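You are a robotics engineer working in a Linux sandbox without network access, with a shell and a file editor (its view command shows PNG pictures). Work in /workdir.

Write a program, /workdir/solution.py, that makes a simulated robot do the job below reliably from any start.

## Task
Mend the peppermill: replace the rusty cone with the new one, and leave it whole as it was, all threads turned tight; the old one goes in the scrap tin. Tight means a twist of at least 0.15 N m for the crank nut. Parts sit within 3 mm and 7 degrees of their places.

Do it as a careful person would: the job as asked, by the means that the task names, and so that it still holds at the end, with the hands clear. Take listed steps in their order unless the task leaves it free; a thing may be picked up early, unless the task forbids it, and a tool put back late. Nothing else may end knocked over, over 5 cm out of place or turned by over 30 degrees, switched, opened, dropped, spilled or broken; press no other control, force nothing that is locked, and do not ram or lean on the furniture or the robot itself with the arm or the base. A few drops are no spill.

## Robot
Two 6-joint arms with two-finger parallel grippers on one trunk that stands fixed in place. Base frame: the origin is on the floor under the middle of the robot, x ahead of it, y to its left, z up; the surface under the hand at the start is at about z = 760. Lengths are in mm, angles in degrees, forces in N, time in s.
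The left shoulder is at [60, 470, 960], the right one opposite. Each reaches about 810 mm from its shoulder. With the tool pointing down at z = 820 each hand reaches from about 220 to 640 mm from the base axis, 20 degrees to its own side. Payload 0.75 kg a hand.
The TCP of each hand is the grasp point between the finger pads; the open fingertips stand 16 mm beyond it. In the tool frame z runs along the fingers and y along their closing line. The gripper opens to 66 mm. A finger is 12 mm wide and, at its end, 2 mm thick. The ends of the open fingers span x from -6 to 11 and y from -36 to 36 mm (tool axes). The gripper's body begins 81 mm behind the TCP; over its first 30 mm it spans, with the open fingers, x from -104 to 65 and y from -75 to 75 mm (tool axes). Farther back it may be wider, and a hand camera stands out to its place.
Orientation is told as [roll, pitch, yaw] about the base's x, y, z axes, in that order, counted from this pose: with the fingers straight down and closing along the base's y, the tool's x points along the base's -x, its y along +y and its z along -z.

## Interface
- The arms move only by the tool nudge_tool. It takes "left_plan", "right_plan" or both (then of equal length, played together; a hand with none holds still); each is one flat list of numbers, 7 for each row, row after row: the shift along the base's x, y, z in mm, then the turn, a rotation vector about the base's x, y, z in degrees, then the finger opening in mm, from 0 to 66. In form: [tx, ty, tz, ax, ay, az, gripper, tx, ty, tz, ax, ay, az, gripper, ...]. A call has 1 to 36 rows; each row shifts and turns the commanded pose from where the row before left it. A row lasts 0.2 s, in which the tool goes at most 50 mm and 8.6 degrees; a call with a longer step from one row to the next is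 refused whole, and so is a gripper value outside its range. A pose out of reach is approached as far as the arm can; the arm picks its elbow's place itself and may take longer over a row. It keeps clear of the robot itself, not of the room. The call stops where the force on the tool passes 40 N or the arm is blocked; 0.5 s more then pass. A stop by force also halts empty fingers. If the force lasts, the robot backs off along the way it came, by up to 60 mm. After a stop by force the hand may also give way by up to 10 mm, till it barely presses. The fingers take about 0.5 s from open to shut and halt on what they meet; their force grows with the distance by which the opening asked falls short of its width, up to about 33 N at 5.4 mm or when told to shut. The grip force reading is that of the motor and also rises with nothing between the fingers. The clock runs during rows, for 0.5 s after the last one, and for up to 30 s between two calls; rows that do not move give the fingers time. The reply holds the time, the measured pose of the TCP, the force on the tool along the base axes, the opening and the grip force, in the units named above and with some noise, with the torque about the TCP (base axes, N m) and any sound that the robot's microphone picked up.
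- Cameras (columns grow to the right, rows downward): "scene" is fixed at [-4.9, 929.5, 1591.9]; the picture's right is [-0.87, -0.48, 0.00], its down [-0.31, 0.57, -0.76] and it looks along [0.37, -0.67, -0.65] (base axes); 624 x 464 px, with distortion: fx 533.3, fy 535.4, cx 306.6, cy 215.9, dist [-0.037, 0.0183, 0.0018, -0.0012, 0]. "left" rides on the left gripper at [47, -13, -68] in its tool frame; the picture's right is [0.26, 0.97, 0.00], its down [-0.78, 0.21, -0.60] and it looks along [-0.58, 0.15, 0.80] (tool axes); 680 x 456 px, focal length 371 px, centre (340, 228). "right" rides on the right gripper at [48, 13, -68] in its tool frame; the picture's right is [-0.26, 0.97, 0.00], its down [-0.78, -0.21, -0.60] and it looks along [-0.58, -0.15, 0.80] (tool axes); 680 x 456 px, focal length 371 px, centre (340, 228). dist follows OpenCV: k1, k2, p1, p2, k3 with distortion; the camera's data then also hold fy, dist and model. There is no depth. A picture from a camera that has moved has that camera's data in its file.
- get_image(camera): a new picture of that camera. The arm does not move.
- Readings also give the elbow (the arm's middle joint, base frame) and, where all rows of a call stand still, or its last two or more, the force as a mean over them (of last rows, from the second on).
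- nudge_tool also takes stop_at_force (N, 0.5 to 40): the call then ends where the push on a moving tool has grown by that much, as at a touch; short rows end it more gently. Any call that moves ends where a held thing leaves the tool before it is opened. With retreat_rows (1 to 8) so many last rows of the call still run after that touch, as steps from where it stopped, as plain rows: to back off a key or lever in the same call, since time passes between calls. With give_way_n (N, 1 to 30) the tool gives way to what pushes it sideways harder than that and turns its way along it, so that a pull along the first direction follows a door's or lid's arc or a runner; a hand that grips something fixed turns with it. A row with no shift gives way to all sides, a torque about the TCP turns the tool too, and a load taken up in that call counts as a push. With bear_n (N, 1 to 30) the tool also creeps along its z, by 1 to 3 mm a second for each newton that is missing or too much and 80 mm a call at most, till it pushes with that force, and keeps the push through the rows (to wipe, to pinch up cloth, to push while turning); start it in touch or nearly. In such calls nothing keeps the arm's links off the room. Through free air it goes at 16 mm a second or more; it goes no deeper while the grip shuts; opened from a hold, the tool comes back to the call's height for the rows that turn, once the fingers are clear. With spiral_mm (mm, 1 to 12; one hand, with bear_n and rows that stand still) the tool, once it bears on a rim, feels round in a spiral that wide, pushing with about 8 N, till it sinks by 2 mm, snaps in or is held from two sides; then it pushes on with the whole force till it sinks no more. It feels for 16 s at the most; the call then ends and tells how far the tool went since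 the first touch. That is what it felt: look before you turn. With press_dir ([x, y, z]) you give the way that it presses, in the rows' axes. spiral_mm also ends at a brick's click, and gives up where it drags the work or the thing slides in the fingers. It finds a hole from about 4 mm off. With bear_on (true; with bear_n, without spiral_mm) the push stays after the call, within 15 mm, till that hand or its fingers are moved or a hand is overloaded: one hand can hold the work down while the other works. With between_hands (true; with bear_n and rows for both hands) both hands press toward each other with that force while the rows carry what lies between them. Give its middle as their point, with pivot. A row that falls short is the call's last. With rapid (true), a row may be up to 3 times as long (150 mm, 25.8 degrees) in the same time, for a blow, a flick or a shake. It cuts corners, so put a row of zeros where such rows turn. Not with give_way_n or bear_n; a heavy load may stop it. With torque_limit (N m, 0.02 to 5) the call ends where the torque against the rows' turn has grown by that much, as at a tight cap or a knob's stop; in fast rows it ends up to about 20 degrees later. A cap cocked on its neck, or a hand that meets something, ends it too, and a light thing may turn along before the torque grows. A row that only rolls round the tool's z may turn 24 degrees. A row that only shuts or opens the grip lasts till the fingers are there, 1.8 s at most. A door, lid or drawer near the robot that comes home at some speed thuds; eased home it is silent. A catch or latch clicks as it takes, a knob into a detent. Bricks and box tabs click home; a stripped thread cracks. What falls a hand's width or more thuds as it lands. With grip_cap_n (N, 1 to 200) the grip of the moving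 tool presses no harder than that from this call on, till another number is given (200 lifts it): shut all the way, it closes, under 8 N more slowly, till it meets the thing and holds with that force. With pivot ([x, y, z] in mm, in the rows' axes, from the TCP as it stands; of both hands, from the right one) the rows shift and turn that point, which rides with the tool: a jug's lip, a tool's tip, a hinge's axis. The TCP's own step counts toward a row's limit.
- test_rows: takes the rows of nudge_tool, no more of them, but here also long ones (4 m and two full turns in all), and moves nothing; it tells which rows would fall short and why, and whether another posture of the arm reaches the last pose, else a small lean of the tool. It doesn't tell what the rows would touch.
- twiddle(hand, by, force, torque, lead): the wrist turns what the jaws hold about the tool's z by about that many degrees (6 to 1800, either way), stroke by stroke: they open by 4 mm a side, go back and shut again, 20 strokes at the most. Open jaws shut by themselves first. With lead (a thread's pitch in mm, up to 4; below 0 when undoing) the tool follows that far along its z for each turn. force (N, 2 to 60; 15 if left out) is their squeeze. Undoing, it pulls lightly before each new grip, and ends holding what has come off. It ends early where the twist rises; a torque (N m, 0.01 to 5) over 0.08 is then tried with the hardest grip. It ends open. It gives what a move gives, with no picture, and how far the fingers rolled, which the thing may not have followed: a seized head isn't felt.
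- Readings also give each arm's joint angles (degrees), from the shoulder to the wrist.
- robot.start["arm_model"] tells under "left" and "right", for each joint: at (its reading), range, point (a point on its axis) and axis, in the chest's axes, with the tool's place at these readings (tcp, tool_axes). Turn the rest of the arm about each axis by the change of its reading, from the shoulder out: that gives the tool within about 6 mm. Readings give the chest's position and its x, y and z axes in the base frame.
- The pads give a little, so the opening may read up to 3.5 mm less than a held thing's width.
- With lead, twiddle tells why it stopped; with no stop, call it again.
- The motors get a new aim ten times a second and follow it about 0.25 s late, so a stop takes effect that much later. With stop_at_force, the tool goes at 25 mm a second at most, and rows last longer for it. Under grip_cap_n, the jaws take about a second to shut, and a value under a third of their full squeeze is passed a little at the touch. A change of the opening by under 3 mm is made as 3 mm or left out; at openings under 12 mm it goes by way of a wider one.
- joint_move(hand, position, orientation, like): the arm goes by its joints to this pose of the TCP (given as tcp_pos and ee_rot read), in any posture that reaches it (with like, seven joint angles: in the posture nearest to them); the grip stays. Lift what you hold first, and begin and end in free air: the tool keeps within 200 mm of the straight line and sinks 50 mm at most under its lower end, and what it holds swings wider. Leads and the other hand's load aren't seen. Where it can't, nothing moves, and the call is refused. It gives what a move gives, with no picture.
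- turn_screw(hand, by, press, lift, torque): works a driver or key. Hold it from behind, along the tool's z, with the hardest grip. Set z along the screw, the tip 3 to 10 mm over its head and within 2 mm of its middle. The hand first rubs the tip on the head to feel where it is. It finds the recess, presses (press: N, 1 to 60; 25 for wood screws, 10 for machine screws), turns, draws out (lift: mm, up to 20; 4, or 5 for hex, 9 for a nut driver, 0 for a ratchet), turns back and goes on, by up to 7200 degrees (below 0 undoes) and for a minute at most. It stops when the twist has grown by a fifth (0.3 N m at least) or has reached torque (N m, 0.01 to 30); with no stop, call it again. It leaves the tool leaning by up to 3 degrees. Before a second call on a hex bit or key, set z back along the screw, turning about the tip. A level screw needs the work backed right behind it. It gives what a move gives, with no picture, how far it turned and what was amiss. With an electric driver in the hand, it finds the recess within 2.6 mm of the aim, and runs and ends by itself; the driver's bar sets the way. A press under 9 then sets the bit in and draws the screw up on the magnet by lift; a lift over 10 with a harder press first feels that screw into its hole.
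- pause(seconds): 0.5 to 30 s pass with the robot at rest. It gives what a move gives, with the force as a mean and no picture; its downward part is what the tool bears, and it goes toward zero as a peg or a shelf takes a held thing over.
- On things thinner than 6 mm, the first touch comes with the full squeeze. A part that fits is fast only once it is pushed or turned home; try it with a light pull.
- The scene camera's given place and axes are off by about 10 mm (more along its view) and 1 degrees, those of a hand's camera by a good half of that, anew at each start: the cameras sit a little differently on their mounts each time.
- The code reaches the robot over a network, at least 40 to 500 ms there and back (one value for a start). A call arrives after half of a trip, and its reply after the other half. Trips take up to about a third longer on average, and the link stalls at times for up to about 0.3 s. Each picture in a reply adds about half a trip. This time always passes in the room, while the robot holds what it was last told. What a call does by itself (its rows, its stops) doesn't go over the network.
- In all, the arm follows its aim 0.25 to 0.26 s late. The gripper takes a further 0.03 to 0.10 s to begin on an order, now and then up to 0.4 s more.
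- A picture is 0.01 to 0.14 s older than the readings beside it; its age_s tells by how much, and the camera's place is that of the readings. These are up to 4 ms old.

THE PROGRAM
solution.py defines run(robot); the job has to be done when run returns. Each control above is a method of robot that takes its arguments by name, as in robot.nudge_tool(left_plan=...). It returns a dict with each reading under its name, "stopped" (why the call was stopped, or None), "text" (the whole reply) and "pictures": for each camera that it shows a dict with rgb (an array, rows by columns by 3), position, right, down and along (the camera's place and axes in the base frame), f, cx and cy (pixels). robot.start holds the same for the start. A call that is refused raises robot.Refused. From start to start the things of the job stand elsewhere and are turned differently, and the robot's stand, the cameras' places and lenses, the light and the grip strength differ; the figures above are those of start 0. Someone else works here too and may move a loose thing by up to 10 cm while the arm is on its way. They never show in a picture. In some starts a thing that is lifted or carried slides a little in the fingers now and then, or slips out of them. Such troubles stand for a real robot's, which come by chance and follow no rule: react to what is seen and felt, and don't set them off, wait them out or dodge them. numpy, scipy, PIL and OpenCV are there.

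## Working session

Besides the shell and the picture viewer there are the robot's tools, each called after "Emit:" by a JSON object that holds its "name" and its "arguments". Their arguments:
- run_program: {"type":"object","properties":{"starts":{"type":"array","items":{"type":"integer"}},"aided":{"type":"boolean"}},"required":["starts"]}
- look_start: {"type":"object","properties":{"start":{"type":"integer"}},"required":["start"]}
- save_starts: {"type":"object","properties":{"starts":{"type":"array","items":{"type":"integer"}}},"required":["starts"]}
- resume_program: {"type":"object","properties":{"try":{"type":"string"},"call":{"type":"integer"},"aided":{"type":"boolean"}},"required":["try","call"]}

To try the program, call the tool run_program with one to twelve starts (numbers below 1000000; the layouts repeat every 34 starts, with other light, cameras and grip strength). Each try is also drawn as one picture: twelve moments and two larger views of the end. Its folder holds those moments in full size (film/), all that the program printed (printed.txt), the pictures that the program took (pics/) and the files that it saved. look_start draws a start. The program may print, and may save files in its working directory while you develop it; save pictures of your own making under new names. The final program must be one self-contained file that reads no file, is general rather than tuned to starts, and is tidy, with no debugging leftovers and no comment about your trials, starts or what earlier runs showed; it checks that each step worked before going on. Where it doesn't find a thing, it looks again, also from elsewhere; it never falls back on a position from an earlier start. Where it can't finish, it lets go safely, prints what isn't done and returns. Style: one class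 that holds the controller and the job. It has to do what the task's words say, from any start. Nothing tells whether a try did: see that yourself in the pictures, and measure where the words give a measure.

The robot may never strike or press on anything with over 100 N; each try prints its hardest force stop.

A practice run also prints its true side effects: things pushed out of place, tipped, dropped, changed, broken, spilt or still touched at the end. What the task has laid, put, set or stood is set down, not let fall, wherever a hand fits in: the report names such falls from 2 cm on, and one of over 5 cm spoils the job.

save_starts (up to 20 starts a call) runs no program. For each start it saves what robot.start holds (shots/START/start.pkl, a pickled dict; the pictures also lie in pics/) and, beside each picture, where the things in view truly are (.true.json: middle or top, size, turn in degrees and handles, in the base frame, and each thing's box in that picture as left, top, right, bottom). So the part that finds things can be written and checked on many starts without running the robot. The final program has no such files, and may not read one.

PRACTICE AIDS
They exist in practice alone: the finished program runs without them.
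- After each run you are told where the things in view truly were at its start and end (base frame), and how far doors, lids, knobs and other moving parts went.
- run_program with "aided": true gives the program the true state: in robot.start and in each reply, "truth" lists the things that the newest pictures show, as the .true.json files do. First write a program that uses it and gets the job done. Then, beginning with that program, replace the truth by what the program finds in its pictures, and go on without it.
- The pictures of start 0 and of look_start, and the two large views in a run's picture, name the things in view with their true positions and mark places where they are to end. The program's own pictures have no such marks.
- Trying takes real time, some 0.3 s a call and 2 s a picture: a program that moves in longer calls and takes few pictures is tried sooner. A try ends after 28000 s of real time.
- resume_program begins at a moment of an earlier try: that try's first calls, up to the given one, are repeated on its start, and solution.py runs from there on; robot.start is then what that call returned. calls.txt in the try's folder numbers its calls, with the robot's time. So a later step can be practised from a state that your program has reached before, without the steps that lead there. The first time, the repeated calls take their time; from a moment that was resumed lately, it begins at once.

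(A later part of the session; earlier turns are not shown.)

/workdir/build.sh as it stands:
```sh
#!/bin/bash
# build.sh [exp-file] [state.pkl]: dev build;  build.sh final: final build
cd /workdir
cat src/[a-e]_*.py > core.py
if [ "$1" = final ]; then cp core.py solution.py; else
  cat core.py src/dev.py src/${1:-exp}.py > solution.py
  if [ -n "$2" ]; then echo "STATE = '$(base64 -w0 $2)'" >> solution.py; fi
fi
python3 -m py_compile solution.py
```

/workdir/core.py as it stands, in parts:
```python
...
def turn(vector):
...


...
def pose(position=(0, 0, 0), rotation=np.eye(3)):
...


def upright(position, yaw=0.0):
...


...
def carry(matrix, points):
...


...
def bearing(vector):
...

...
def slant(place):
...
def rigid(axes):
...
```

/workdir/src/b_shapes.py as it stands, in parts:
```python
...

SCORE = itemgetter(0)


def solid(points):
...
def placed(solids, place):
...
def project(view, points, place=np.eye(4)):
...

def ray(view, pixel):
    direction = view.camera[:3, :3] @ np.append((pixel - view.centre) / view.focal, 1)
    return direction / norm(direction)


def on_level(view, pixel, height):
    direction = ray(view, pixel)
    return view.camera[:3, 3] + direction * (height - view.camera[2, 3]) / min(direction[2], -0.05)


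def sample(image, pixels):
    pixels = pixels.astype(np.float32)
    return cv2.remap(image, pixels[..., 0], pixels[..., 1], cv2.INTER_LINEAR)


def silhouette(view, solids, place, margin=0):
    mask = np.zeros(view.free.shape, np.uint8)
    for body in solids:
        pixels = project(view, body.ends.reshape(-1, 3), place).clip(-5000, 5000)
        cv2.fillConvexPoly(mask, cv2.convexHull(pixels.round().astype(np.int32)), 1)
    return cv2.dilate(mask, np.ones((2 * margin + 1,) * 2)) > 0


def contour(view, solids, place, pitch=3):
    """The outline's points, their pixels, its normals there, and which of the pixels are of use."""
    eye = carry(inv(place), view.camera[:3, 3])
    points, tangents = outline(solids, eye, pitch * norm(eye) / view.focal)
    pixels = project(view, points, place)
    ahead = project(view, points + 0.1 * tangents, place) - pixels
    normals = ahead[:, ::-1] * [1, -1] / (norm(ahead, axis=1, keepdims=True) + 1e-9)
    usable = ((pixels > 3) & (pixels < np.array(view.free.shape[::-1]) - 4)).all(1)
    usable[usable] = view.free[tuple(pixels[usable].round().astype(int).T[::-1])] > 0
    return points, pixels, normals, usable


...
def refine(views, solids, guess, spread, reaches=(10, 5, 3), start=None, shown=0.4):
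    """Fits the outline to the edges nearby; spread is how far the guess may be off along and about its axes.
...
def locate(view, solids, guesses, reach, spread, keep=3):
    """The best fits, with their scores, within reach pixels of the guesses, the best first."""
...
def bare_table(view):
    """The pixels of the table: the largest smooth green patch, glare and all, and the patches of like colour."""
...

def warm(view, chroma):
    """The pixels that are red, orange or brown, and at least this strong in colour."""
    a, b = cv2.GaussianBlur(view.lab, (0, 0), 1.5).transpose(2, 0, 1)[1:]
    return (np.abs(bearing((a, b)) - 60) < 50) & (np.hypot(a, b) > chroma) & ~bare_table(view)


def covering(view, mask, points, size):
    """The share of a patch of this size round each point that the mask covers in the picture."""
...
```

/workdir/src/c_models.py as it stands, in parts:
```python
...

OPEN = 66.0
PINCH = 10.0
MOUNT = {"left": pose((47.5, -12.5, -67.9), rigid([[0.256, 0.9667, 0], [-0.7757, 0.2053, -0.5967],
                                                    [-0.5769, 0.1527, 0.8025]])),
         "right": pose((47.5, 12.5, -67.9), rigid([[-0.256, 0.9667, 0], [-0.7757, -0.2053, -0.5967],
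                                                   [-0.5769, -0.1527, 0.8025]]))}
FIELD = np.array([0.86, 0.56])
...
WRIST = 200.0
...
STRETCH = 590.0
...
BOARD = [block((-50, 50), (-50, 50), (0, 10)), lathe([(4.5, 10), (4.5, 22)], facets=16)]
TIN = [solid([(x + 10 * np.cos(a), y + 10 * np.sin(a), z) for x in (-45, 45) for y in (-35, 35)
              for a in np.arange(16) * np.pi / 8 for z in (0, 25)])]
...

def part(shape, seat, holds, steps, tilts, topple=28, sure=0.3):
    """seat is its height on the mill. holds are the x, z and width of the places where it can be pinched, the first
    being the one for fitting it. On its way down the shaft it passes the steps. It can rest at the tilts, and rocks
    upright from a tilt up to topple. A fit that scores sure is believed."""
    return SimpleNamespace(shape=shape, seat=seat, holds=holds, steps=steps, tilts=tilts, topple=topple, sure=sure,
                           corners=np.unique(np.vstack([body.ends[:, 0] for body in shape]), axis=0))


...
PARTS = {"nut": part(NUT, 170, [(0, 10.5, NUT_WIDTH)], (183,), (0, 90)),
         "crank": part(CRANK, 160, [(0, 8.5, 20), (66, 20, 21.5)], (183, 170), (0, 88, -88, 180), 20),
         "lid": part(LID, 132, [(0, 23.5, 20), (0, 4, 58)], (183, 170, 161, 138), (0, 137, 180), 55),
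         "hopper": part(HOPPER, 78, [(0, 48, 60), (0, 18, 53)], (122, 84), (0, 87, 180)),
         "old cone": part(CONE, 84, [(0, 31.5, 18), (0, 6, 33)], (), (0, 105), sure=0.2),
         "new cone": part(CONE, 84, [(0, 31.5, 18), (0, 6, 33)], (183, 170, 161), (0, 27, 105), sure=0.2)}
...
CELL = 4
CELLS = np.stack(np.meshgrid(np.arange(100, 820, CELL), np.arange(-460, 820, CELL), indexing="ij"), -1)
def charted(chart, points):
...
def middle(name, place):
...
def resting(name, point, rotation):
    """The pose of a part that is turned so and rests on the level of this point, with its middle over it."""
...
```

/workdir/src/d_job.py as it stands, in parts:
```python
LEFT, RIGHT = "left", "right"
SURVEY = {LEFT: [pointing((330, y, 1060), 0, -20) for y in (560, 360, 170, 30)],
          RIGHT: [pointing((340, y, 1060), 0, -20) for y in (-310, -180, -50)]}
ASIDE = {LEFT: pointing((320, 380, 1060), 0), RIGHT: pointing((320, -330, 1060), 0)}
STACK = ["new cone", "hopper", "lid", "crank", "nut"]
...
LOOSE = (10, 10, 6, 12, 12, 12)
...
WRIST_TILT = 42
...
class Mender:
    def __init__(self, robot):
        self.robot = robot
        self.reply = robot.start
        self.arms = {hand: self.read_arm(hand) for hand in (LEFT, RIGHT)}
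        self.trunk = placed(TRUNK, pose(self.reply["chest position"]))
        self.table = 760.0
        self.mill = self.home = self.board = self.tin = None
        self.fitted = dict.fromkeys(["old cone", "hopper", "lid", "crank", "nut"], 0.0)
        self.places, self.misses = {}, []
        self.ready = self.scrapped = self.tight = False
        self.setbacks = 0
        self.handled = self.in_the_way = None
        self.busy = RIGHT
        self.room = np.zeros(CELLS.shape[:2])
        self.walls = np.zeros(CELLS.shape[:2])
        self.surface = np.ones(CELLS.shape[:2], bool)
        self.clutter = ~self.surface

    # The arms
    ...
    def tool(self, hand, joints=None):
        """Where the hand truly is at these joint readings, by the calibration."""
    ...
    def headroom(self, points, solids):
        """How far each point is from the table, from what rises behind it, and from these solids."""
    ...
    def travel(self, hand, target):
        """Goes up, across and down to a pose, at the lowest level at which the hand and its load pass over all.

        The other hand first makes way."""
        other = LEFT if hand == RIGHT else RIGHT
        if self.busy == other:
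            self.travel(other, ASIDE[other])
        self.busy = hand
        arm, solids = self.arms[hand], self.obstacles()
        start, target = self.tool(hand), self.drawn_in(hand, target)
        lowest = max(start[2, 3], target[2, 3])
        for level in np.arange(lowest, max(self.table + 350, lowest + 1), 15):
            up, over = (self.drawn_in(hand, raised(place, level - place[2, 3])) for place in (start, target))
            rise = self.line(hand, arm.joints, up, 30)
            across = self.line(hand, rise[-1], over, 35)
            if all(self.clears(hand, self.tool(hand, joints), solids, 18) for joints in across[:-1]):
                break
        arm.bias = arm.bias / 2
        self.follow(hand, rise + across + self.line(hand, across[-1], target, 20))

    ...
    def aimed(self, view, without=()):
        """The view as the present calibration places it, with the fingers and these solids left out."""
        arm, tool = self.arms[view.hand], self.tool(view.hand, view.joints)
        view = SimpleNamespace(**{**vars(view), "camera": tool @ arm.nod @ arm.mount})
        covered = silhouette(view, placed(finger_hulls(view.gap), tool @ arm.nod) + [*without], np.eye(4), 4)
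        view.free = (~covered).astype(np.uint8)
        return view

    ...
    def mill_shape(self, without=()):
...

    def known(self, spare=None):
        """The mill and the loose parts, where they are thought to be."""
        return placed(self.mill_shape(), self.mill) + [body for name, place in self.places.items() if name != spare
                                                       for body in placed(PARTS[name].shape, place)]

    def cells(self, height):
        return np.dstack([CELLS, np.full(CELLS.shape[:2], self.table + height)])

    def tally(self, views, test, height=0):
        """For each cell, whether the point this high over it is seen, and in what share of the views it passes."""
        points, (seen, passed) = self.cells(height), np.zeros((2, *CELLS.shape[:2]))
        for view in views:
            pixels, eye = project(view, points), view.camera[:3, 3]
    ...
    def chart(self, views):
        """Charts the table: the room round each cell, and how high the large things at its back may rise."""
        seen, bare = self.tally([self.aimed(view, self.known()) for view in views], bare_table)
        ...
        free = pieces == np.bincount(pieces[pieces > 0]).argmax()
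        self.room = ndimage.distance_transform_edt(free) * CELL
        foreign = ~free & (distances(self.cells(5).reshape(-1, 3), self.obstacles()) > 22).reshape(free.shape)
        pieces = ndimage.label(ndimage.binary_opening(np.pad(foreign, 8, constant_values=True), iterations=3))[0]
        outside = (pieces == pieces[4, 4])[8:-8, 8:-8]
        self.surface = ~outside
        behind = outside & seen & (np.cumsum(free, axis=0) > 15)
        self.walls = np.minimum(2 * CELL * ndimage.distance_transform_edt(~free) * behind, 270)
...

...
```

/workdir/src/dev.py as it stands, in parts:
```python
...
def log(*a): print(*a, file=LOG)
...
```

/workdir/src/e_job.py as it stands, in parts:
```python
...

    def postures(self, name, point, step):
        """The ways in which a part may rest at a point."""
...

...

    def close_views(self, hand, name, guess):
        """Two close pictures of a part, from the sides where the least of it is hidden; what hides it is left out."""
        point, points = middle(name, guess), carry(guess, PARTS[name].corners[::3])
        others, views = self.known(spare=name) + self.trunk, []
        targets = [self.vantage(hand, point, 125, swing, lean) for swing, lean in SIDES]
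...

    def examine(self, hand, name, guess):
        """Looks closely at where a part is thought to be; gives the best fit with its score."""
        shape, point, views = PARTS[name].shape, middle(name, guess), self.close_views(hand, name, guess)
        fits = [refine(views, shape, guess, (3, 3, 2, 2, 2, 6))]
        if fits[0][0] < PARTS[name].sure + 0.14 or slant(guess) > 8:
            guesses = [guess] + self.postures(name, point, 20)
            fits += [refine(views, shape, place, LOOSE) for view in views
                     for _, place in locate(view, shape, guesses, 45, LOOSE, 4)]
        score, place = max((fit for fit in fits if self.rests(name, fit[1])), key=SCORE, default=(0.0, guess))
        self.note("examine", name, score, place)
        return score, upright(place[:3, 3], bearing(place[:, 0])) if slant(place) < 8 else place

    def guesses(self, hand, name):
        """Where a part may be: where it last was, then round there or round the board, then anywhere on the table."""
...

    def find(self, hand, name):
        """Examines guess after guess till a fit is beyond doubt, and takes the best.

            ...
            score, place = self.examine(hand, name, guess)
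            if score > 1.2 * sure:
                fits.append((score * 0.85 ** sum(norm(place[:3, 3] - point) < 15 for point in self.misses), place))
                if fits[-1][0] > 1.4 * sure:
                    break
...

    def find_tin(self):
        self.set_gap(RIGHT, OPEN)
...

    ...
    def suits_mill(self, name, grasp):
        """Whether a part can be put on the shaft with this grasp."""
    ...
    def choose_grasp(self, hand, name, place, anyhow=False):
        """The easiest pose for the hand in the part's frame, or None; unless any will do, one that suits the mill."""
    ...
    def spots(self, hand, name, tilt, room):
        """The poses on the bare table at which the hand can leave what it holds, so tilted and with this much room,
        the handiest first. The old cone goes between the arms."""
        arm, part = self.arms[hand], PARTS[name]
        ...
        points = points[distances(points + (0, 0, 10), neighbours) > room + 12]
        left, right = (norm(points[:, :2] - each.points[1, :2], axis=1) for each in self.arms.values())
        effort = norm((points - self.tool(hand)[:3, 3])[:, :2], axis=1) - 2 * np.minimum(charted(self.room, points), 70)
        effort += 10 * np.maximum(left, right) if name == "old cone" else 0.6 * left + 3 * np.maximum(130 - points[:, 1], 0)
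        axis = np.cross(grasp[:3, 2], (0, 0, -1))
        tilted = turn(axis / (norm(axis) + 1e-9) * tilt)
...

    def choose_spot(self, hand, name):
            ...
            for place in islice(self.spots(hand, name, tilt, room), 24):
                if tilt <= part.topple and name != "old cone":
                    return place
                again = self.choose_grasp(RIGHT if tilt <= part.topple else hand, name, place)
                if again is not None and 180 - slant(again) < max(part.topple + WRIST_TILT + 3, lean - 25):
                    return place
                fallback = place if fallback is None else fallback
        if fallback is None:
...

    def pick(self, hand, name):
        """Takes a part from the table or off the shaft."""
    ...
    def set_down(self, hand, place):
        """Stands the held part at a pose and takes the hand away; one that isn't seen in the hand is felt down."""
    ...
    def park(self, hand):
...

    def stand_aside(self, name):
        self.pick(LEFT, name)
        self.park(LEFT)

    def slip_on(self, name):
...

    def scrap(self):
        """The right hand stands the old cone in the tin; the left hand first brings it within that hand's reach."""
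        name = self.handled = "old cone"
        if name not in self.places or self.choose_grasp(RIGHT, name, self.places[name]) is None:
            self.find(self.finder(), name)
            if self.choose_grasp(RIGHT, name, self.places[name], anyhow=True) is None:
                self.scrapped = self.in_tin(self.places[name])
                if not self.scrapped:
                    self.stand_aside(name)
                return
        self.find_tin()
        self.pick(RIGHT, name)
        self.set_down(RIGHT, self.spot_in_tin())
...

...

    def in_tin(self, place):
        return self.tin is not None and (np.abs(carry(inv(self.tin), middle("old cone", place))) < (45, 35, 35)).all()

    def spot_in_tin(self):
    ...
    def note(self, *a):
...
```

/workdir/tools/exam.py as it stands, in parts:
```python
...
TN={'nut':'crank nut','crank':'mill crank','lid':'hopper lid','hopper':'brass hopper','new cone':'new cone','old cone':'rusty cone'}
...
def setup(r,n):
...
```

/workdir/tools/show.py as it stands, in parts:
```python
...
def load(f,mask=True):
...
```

View /workdir/v/a.png

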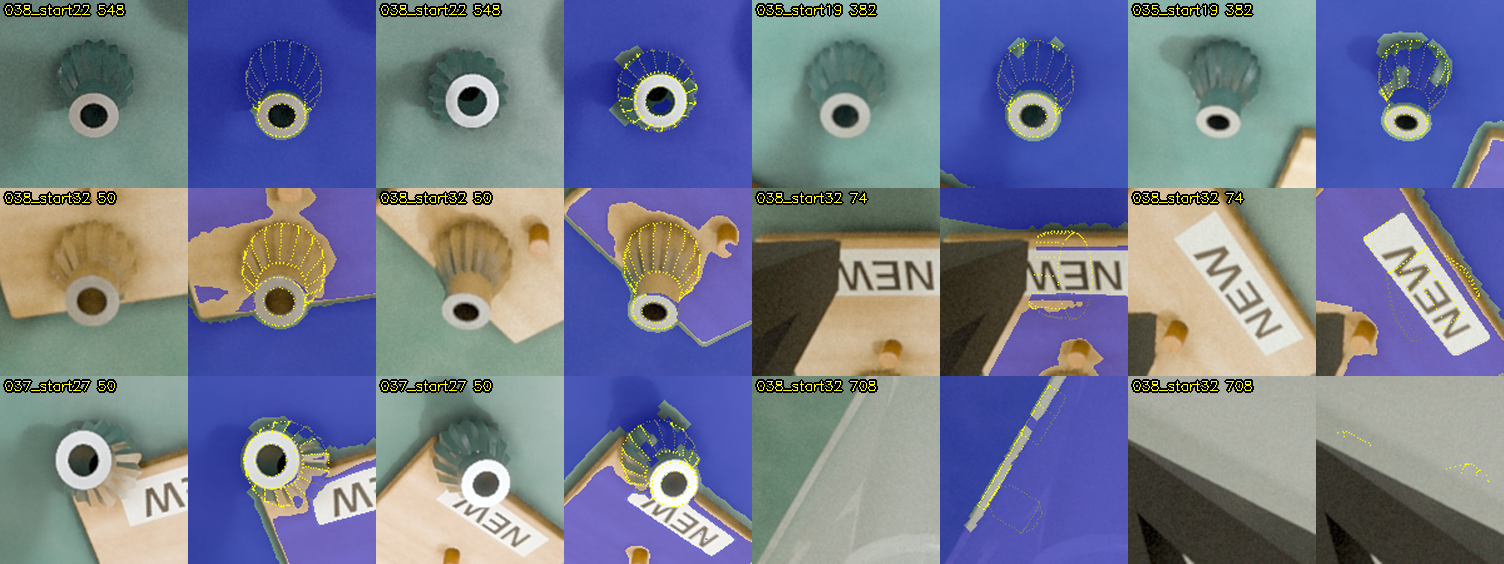

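```bash
cd /workdir; grep -n "on_level\|self.surface\|known(\|stand_aside\|finder" src/[a-e]_*.py | cut -c1-150; python3 - <<'E'
def sub(f,a,b,n=1):
    s=open(f).read(); assert s.count(a)==n,(f,a,s.count(a)); open(f,'w').write(s.replace(a,b))
def between(f,a,b,new):
    s=open(f).read(); i=s.index(a); j=s.index(b,i); open(f,'w').write(s[:i]+new+s[j:])
b,c,d,e='src/b_shapes.py','src/c_models.py','src/d_job.py','src/e_job.py'
between(b,'def ray(','def sample(','''def ray(view, pixel):
    direction = (pixel - view.centre) / view.focal @ view.camera[:3, :2].T + view.camera[:3, 2]
    return direction / norm(direction, axis=-1, keepdims=True)


def on_level(view, pixel, height):
    direction = ray(view, pixel)
    return view.camera[:3, 3] + direction * (height - view.camera[2, 3]) / np.minimum(direction[..., 2:], -0.05)


''')
between(b,'def silhouette(','def contour(','''def silhouette(view, solids, place=np.eye(4), margin=0):
    mask = np.zeros(view.free.shape, np.uint8)
    for body in solids:
        ends = carry(inv(view.camera) @ place, body.ends)
        ends = ends[(ends[..., 2] > NEAREST).any(1)]
        if len(ends):
            way = ends[:, ::-1] - ends
            ends += way * np.maximum(NEAREST - ends[..., 2:], 0) / (np.abs(way[..., 2:]) + 1e-9)
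            pixels = project(view, ends.reshape(-1, 3), view.camera)
            cv2.fillConvexPoly(mask, cv2.convexHull(pixels.round().astype(np.int32)), 1)
    return cv2.dilate(mask, np.ones((2 * margin + 1,) * 2)) > 0


''')
sub(b,'''SCORE = itemgetter(0)
''','''SCORE = itemgetter(0)
NEAREST = 15
''')
sub(b,'''def warm(''','''def plain(view, region):
    """The pixels of a region that have its prevailing colour."""
    region, lab = region & (view.free > 0), cv2.GaussianBlur(view.lab, (0, 0), 1.5) * (0.6, 1, 1)
    return region & (norm(lab - np.median(lab[region], axis=0), axis=2) < 9) if region.any() else region


def warm(''')
sub(d,'''+ [*without], np.eye(4), 4)''','''+ [*without], margin=4)''')
sub(d,'''        self.surface = np.ones(CELLS.shape[:2], bool)
        self.clutter = ~self.surface
''','''        self.open = self.clutter = np.zeros(CELLS.shape[:2], bool)
''')
sub(d,'''        self.surface = ~outside
''','')
sub(d,'''        self.room = ndimage.distance_transform_edt(free) * CELL
''','''        self.open, self.room = ndimage.binary_fill_holes(free), ndimage.distance_transform_edt(free) * CELL
''')
between(d,'    def known(','    def cells(','''    def known(self, spare=None):
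        """The trunk, the mill and the loose parts, where they are thought to be."""
        loose = [body for name, place in self.places.items() if name != spare
                 for body in placed(PARTS[name].shape, place)]
        return self.trunk + placed(self.mill_shape(), self.mill) + loose

    def holders(self):
        """The board and the tin, as far as they have been found."""
        return [body for shape, place in ((BOARD, self.board), (TIN, self.tin)) if place is not None
                for body in placed(shape, place)]

''')
sub(d,'''LEFT, RIGHT = "left", "right"
''','''LEFT, RIGHT = "left", "right"
OTHER = {LEFT: RIGHT, RIGHT: LEFT}
''')
sub(d,'''        other = LEFT if hand == RIGHT else RIGHT
        if self.busy == other:
            self.travel(other, ASIDE[other])
''','''        if self.busy != hand:
            self.travel(self.busy, ASIDE[self.busy])
''')
sub(d,'''STRETCH''','''STRETCH''',open(d).read().count('STRETCH'))
between(e,'    def postures(','    def close_views(','''    def postures(self, name, point):
        """The ways in which a part may rest at a point."""
        return [resting(name, self.ground(point), turn([0, 0, yaw]) @ turn([tilt, 0, 0])) for tilt in PARTS[name].tilts
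                for yaw in (range(0, 360, 15) if tilt % 180 or name == "crank" else (0,))]

    def judge(self, views, name):
        """A function that fits a part near a pose. A fit counts less where the ground shows inside its outline, but
        the new cone mirrors the table; it counts nothing if the part would sink into the ground or float over it."""
        part, board = PARTS[name], [] if self.board is None else placed(BOARD[:1], self.board)
        grounds = np.array([plain(view, silhouette(view, board)) | bare_table(view) & (name != "new cone")
                            for view in views])

        def fit(start, spread=LOOSE):
            score, place = refine(views, part.shape, start, spread)
            inside = np.array([silhouette(view, part.shape, place) & (view.free > 0) for view in views])
            rests = -5 < self.headroom(carry(place, part.corners), self.trunk + board).min() < 14
            return score * rests * (inside & ~grounds).sum() / (inside.sum() + 1), place

        return fit

    def blobs(self, view):
        """Narrows a view down to the open table, and gives the points at which something lies on it."""
        bare, pixels = bare_table(view), np.dstack(np.indices(view.free.shape)[::-1])
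        ground = on_level(view, pixels, self.table)
        near = norm(ground[..., :2] - self.arms[view.hand].points[1, :2], axis=2) < WRIST + STRETCH
        view.free &= charted(self.open, ground) & near & ~silhouette(view, self.holders(), margin=5)
        patches, count = ndimage.label(ndimage.binary_opening(~bare & (view.free > 0), iterations=2))
        found = sorted((pixels[patches == label] for label in range(1, count + 1)), key=len, reverse=True)
        return [on_level(view, patch.mean(0), self.table + 15) for patch in found[:5] if len(patch) > 60]

    def candidates(self, views, name):
        """The poses at which a part seems to lie in these views, the likeliest first."""
        shape, known, fits = PARTS[name].shape, self.known(spare=name), []
        for view in (self.aimed(view, known) for view in views):
            for point in self.blobs(view):
                fits += locate(view, shape, self.postures(name, point), 45, LOOSE, 2)
        views = [self.aimed(view, known) for view in views]
        for holder in (place for place in (self.board, self.tin) if place is not None):
            points = carry(holder, list(product((-25, 25), (-25, 25), (10,))))
            shown = [covering(view, view.free > 0, points, 50).mean() for view in views]
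            for view in (views[k] for k in np.argsort(shown)[-2:] if shown[k] > 0.5):
                fits += locate(view, shape, [guess for point in points for guess in self.postures(name, point)],
                               45, LOOSE, 5)
        fit, places = self.judge(views, name), []
        for score, place in sorted((fit(place) for _, place in fits), key=SCORE, reverse=True):
            if score > 0.05 and all(norm(middle(name, place) - middle(name, other)) > 35 for other in places):
                places.append(place)
        return places[:3]

''')
sub(e,"self.known(spare=name) + self.trunk, []","self.known(spare=name), []")
between(e,'    def examine(','    def guesses(','''    def examine(self, hand, name, guess):
        """Looks closely at where a part is thought to be; gives the best fit with its score."""
        part, views = PARTS[name], self.close_views(hand, name, guess)
        fit = self.judge(views, name)
        fits = [fit(guess, (3, 3, 2, 2, 2, 6))]
        if fits[0][0] < part.sure + 0.14 or slant(guess) > 8:
            guesses = [guess] + self.postures(name, middle(name, guess))
            fits += [fit(place) for view in views for _, place in locate(view, part.shape, guesses, 55, LOOSE, 5)]
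        score, place = max(fits, key=SCORE)
        self.note("examine", name, score, place)
        return score, upright(place[:3, 3], bearing(place[:, 0])) if slant(place) < 8 else place

''')
sub(e,'''            if score > 1.2 * sure:''','''            if score > sure:''')
sub(e,'''                if fits[-1][0] > 1.4 * sure:''','''                if fits[-1][0] > 1.25 * sure:''')
sub(e,'''    def find_tin(self):''','''    def seek(self, name):
        """Looks for a part with the nearer hand, then with the other."""
        hand = RIGHT if name in self.places and self.places[name][1, 3] < 0 else LEFT
        try:
            self.find(hand, name)
        except Trouble:
            self.find(OTHER[hand], name)

    def find_tin(self):''')
# handing over
sub(e,'''        the handiest first. The old cone goes between the arms."""''','''        the handiest first. What is meant for the other hand goes between the arms."""''')
sub(e,'''        left, right = (norm(points[:, :2] - each.points[1, :2], axis=1) for each in self.arms.values())
        effort = norm((points - self.tool(hand)[:3, 3])[:, :2], axis=1) - 2 * np.minimum(charted(self.room, points), 70)
        effort += 10 * np.maximum(left, right) if name == "old cone" else 0.6 * left + 3 * np.maximum(130 - points[:, 1], 0)
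''','''        own, taker = (norm(points[:, :2] - self.arms[each].points[1, :2], axis=1) for each in (hand, part.hand))
        effort = norm((points - self.tool(hand)[:3, 3])[:, :2], axis=1) - 2 * np.minimum(charted(self.room, points), 70)
        effort += 0.6 * own + 3 * np.maximum(own - 520, 0) if hand == part.hand else 10 * np.maximum(own, taker)
''')
sub(e,'''                if tilt <= part.topple and name != "old cone":
                    return place
                again = self.choose_grasp(RIGHT if tilt <= part.topple else hand, name, place)
                if again is not None and 180 - slant(again) < max(part.topple + WRIST_TILT + 3, lean - 25):
                    return place
''','''                if tilt <= part.topple and hand == part.hand:
                    return place
                again = self.choose_grasp(part.hand, name, place)
                if again is not None and (hand != part.hand
                                          or 180 - slant(again) < max(part.topple + WRIST_TILT + 3, lean - 25)):
                    return place
''')
sub(e,'''    def stand_aside(self, name):
        self.pick(LEFT, name)
        self.park(LEFT)
''','''    def stand_aside(self, name, hand=LEFT):
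        self.pick(hand, name)
        self.park(hand)

    def can_take(self, hand, name):
        return name in self.places and self.choose_grasp(hand, name, self.places[name], anyhow=True) is not None

    def bring(self, name):
        """Has the other hand bring a loose part over, if the hand that needs it cannot get at it."""
        hand, self.handled = PARTS[name].hand, name
        if name not in self.fitted and not self.can_take(hand, name):
            self.seek(name)
            if not self.can_take(hand, name) and self.can_take(OTHER[hand], name):
                self.stand_aside(name, OTHER[hand])
''')
between(e,'    def scrap(self):','    def in_tin(','''    def scrap(self):
        """The right hand stands the old cone in the tin, unless it is there already."""
        name = "old cone"
        self.bring(name)
        self.find_tin()
        self.find(RIGHT, name)
        self.scrapped = self.in_tin(self.places[name])
        if not self.scrapped:
            self.pick(RIGHT, name)
            self.set_down(RIGHT, self.spot_in_tin())

''')
sub(e,'''        self.pick(LEFT, name)
        if not self.suits_mill(''','''        self.bring(name)
        self.pick(LEFT, name)
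        if not self.suits_mill(''')
sub(c,'''def part(shape, seat, holds, steps, tilts, topple=28, sure=0.3):''','''def part(shape, seat, holds, steps, tilts, topple=28, sure=0.3, hand=LEFT):''')
sub(c,'''A fit that scores sure is believed."""
    return SimpleNamespace(shape=shape, seat=seat, holds=holds, steps=steps, tilts=tilts, topple=topple, sure=sure,
                           corners=''','''A fit that scores sure is believed. The hand brings it to its end."""
    return SimpleNamespace(shape=shape, seat=seat, holds=holds, steps=steps, tilts=tilts, topple=topple, sure=sure,
                           hand=hand, corners=''')
sub(c,'''(), (0, 105), sure=0.2)''','''(), (0, 105), sure=0.2, hand=RIGHT)''')
sub(d,'''LEFT, RIGHT = "left", "right"
OTHER = {LEFT: RIGHT, RIGHT: LEFT}
''','')
sub(c,'''OPEN = 66.0
''','''LEFT, RIGHT = "left", "right"
OTHER = {LEFT: RIGHT, RIGHT: LEFT}
OPEN = 66.0
''')
sub(c,'''MOUNT = {"left": pose((47.5, -12.5, -67.9), rigid([[0.256, 0.9667, 0], [-0.7757, 0.2053, -0.5967],
                                                    [-0.5769, 0.1527, 0.8025]])),
         "right": pose((47.5, 12.5, -67.9), rigid([[-0.256, 0.9667, 0], [-0.7757, -0.2053, -0.5967],
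                                                   [-0.5769, -0.1527, 0.8025]]))}''','''MOUNT = {hand: pose((47.5, -12.5 * side, -67.9), rigid([[0.256 * side, 0.9667, 0], [-0.7757, 0.2053 * side, -0.5967],
                                                        [-0.5769, 0.1527 * side, 0.8025]]))
         for hand, side in ((LEFT, 1), (RIGHT, -1))}''')
E
./build.sh exp_drop; cat tools/ch2.py
```

```text
src/b_shapes.py:101:def on_level(view, pixel, height):
src/d_job.py:39:        self.surface = np.ones(CELLS.shape[:2], bool)
src/d_job.py:40:        self.clutter = ~self.surface
src/d_job.py:417:    def known(self, spare=None):
src/d_job.py:458:        score, tin = self.spot(views, TIN, 10, 28, range(0, 180, 15), self.known())
src/d_job.py:463:        score, board = self.spot(views, BOARD, 10, 8, range(0, 90, 15), self.known() + tin)
src/d_job.py:468:        seen, bare = self.tally([self.aimed(view, self.known()) for view in views], bare_table)
src/d_job.py:475:        self.surface = ~outside
src/e_job.py:25:        shape, views = PARTS[name].shape, [self.aimed(view, self.known(spare=name) + tin) for view in views]
src/e_job.py:28:        odd = ndimage.binary_opening(seen & near & (bare < 0.5) & self.surface, iterations=2)
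src/e_job.py:40:            if (charted(self.surface & near, point) and self.rests(name, place)
src/e_job.py:48:        others, views = self.known(spare=name) + self.trunk, []
src/e_job.py:339:    def stand_aside(self, name):
src/e_job.py:520:            self.find(self.finder(), name)
src/e_job.py:524:                    self.stand_aside(name)
src/e_job.py:533:    def finder(self):
src/e_job.py:558:            self.stand_aside(top)
src/e_job.py:580:                return lambda: self.stand_aside("new cone")
src/e_job.py:611:            self.stand_aside(other)
from show import *
import time
runs=sys.argv[1:]
ims=[]
for run in runs:
    ns=sorted(int(f.split('_')[-1][:-4]) for f in glob.glob(run+'/state_*.pkl'))
    m=state(run+'/state_%d.pkl'%ns[0]); T={}
    for n,k,a,r in pickle.load(open(run+'/calls.pkl','rb'))[:300]:
        for t in r.get('truth',[]): T.setdefault(t['name'],t)
    vs=[load(f) for f in sorted(glob.glob(run+'/v*.png')) if int(f[-7:-4])<=ns[0]]
    old=m.board,m.tin; t0=time.time()
    m.chart(vs); m.board=m.tin=None; m.spot_tin(vs); m.spot_board(vs)
    mill=m.mill; m.spot_mill(vs[:4]); d=norm((m.mill-mill)[:2,3]); m.mill=mill
    print(run[5:],*['-' if a is None or b is None else '%.0f'%norm(a[:2,3]-b[:2,3]) for a,b in zip(old,(m.board,m.tin))],'mill %.0f'%d,'slope %.2f'%max(np.median(norm(np.dstack(v.slopes),axis=2)) for v in vs),'%.0fs'%(time.time()-t0),end='; ',flush=True)
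    im=np.dstack([np.clip(m.room*3,0,255),np.clip(m.room*3,0,255)+0*m.room,m.walls*.9]).astype(np.uint8); im[~m.surface&(m.walls==0)]=(70,0,0)
    im=cv2.resize(im,None,fx=4/3,fy=4/3,interpolation=0)
    for t in T.values():
        if 'size' in t and 'yaw' in t and 'centre' in t:
            R=turn([0,0,t['yaw']])[:2,:2];z=np.array(t['size'][:2])/2
            cv2.polylines(im,[np.array([((R@(z*k)+t['centre'][:2]-CELLS[0,0])/3)[::-1] for k in((1,1),(1,-1),(-1,-1),(-1,1))]).astype(int)],True,(255,0,255))
    ims.append(im[::-1,::-1].copy())
mont(ims,4,'v/a.png',1,[r[9:] for r in runs])
```

```bash
cd /workdir; python3 - <<'E'
def between(f,a,b,new):
    s=open(f).read(); i=s.index(a); j=s.index(b,i); open(f,'w').write(s[:i]+new+s[j:])
between('src/e_job.py','    def scrap(self):','    def in_tin(','''    def scrap(self):
        """The right hand stands the old cone in the tin."""
        name = "old cone"
        self.bring(name)
        if not self.in_tin(self.places[name]):
            self.find_tin()
            self.pick(RIGHT, name)
            self.set_down(RIGHT, self.spot_in_tin())
        self.find(RIGHT, name)
        self.find_tin()
        self.scrapped = self.in_tin(self.places[name])

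''')
s=open('tools/show.py').read()
s=s.replace(";m.T=T\n",";m.T=T\n    if 'open' not in d: m.open=ndimage.binary_fill_holes(m.room>0)\n"); open('tools/show.py','w').write(s)
E
sed -i 's/~m.surface&/~m.open\&/' tools/ch2.py; ./build.sh exp_drop
cat > tools/cand.py <<'E'
from exam import *
import time
def searches():
    out=[]
    for r in sorted(glob.glob('runs/03[5789]_start*')):
        vs=sorted(int(os.path.basename(f)[1:-4]) for f in glob.glob(r+'/v*.png')); last=0; cnt={}
        for l in open(r+'/log.txt'):
            g=re.match(r'#(\d+) (\w+) ?(\D*) ',l) or re.match(r'== saved (\d+)()()',l)
            if not g: continue
            n=int(g[1])
            if g[2]=='examine':
                k=[v for v in vs if last<v<=n][:-2]; name=g[3].strip()
                if len(k)>=3:
                    cnt[name]=cnt.get(name,0)+1
                    if cnt[name]<=(1 if name=='new cone' and n<100 else 4): out.append((r,name,k))
            last=n
    return out
if __name__=='__main__':
    S=searches()[int(sys.argv[1])::2]
    for r,name,k in S:
        if len(sys.argv)>2 and not re.search(sys.argv[2],'%s %s %d'%(r,name,k[0])): continue
        m,_=setup(r,k[-1]); views=[load(r+'/v%03d.png'%i) for i in k]; m.places.pop(name,None)
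        T=[v.d['truth'].get(TN[name]) for v in views][-1]
        t=time.time(); P=m.candidates(views,name); t=time.time()-t; fit=m.judge([m.aimed(v,m.known(name)) for v in views],name)
        print(r[5:],name,k[0],len(k),'true',T and (np.round(T['centre'][:2]).astype(int).tolist(),int(T['tilt'])),['%d:%.2f'%(norm(middle(name,p)[:2]-T['centre'][:2]) if T else -1,fit(p)[0]) for p in P],'%.0fs'%t,flush=True)
E
(timeout 570 python3 tools/cand.py 0 >/tmp/c1.txt 2>&1 & timeout 570 python3 tools/cand.py 1 >/tmp/c2.txt 2>&1; wait); sort /tmp/c1.txt /tmp/c2.txt | tr -d "'" | cut -c1-150
```

```text
035_start17 crank 450 4 true ([329, 235], 0) [12:0.37, 205:0.14, 387:0.00] 12s
035_start19 new cone 396 4 true ([368, 242], 0) [4:0.00, 114:0.00, 221:0.13] 11s
035_start38 new cone 118 6 true ([419, 223], 104) [122:0.11, 446:0.11, 279:0.08] 8s
035_start38 new cone 224 6 true ([419, 223], 104) [448:0.10, 287:0.05] 9s
035_start38 new cone 308 4 true ([419, 223], 104) [261:0.09] 3s
035_start38 new cone 71 4 true ([419, 223], 104) [149:0.10, 285:0.08, 281:0.07] 7s
037_start24 new cone 42 3 true ([430, 375], 25) [6:0.34, 80:0.10] 5s
037_start26 new cone 42 3 true ([364, 385], 0) [6:0.31, 286:0.09] 4s
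037_start27 new cone 396 3 true ([349, 449], 0) [11:0.28, 139:0.13, 178:0.10] 7s
037_start27 new cone 42 3 true ([446, 341], 26) [10:0.30, 575:0.20, 513:0.24] 6s
037_start27 nut 559 3 true ([520, 119], 88) [17:0.44, 243:0.23] 3s
037_start27 nut 573 4 true ([520, 119], 88) [18:0.31, 292:0.35, 254:0.24] 3s
037_start27 nut 602 3 true ([520, 119], 88) [17:0.62, 342:0.23, 252:0.17] 3s
037_start27 nut 620 4 true ([520, 119], 88) [19:0.33, 232:0.20] 3s
037_start28 new cone 382 3 true ([328, 407], 105) [4:0.36, 518:0.24, 341:0.13] 9s
037_start28 new cone 400 4 true ([328, 407], 105) [5:0.30, 118:0.17, 158:0.12] 11s
037_start28 new cone 42 3 true ([372, 345], 0) [2:0.27, 98:0.10, 341:0.08] 7s
037_start28 new cone 427 3 true ([328, 407], 105) [4:0.36, 389:0.00, 99:0.12] 8s
037_start29 hopper 507 3 true ([323, 318], 0) [4:0.52, 453:0.00, 497:0.06] 6s
037_start29 hopper 619 3 true ([213, 151], 85) [327:0.06] 4s
037_start29 hopper 629 4 true ([213, 151], 85) [301:0.17, 8:0.17, 332:0.06] 5s
037_start29 hopper 656 4 true ([213, 151], 85) [2:0.38, 281:0.10, 339:0.00] 5s
037_start29 new cone 42 3 true ([371, 341], 0) [4:0.20, 445:0.17, 530:0.17] 8s
037_start30 hopper 426 3 true ([259, 23], 0) [9:0.63, 188:0.00, 26:0.13] 6s
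037_start30 hopper 463 3 true ([248, 29], 0) [9:0.67, 185:0.17, 33:0.17] 6s
037_start30 new cone 42 3 true ([398, 378], 0) [8:0.36, 73:0.00] 6s
038_start10 crank 441 3 true ([273, 309], 0) [6:0.48, 100:0.00, 318:0.09] 7s
038_start10 crank 476 3 true ([277, 375], 91) [3:0.46, 111:0.00, 443:0.09] 9s
038_start10 crank 490 4 true ([277, 375], 91) [2:0.46, 308:0.16, 123:0.00] 7s
038_start10 crank 509 4 true ([277, 375], 91) [3:0.46, 415:0.00, 58:0.06] 8s
038_start10 hopper 368 3 true ([259, 23], 0) [4:0.60, 180:0.18, 38:0.15] 5s
038_start10 new cone 42 3 true ([395, 318], 0) [4:0.40, 440:0.23, 233:0.00] 6s
038_start22 crank 691 3 true ([345, 229], 91) [5:0.42, 400:0.23, 359:0.23] 7s
038_start22 new cone 42 3 true ([356, 372], 28) [7:0.32, 466:0.21, 142:0.17] 7s
038_start22 new cone 550 3 true ([275, 387], 0) [5:0.27, 203:0.18, 119:0.14] 7s
038_start22 new cone 568 4 true ([275, 387], 0) [3:0.30, 107:0.15, 154:0.15] 11s
038_start22 old cone 468 3 true ([333, -87], 0) [7:0.31, 142:0.16, 84:0.15] 6s
038_start31 new cone 42 3 true ([448, 359], 0) [11:0.34, 534:0.25, 338:0.13] 6s
038_start32 crank 524 3 true ([607, 29], 91) [18:0.34, 245:0.19, 370:0.08] 5s
038_start32 crank 538 4 true ([607, 29], 91) [18:0.39, 634:0.24] 4s
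038_start32 crank 565 4 true ([607, 29], 91) [18:0.38, 398:0.10] 4s
038_start32 crank 592 4 true ([607, 29], 91) [637:0.21] 5s
038_start32 new cone 400 3 true ([489, 405], 0) [11:0.24, 247:0.00, 60:0.08] 5s
038_start32 new cone 418 4 true ([489, 405], 0) [13:0.26, 346:0.00, 327:0.12] 4s
038_start32 new cone 42 3 true ([489, 405], 0) [12:0.24, 63:0.00, 299:0.00] 6s
038_start33 crank 496 3 true ([309, 57], 0) [4:0.56, 551:0.23, 253:0.28] 9s
038_start33 new cone 42 3 true ([352, 401], 0) [4:0.36, 534:0.29, 30:0.00] 6s
038_start33 old cone 341 3 true ([383, -153], 0) [10:0.28, 387:0.22, 211:0.17] 3s
038_start33 old cone 359 3 true ([383, -153], 0) [14:0.22, 193:0.19, 49:0.18] 3s
038_start4 new cone 42 3 true ([419, 223], 104) [6:0.43, 443:0.24, 436:0.22] 5s
```

```bash
cd /workdir; python3 - <<'E'
def sub(f,a,b,n=1):
    s=open(f).read(); assert s.count(a)==n,(f,a,s.count(a)); open(f,'w').write(s.replace(a,b))
e='src/e_job.py'
sub(e,'''            rests = -5 < self.headroom(carry(place, part.corners), self.trunk + board).min() < 14
            return score * rests * (inside & ~grounds).sum() / (inside.sum() + 1), place
''','''            afloat = max(abs(self.headroom(carry(place, part.corners), self.trunk + board).min() - 4) - 8, 0)
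            return score * (inside & ~grounds).sum() / (inside.sum() + 1) / (1 + (afloat / 5) ** 2), place
''')
sub(e,'''        """A function that fits a part near a pose. A fit counts less where the ground shows inside its outline, but
        the new cone mirrors the table; it counts nothing if the part would sink into the ground or float over it."""''','''        """A function that fits a part near a pose. A fit counts less if it sinks into the ground or floats over it,
        and where the ground shows inside its outline; but the new cone mirrors the table."""''')
E
./build.sh exp_drop; timeout 550 python3 tools/ch2.py runs/038_start{31,32,33,4,10,22} runs/037_start{27,29}
```

```text
038_start31 0 0 mill 0 slope 0.55 10s; 038_start32 5 0 mill 1 slope 0.96 14s; 038_start33 0 0 mill 1 slope 0.62 13s; 038_start4 0 0 mill 1 slope 0.85 9s; 038_start10 0 0 mill 3 slope 0.87 8s; 038_start22 0 0 mill 1 slope 0.92 8s; 037_start27 0 0 mill 1 slope 0.49 8s; 037_start29 0 0 mill 1 slope 0.72 10s; 
```

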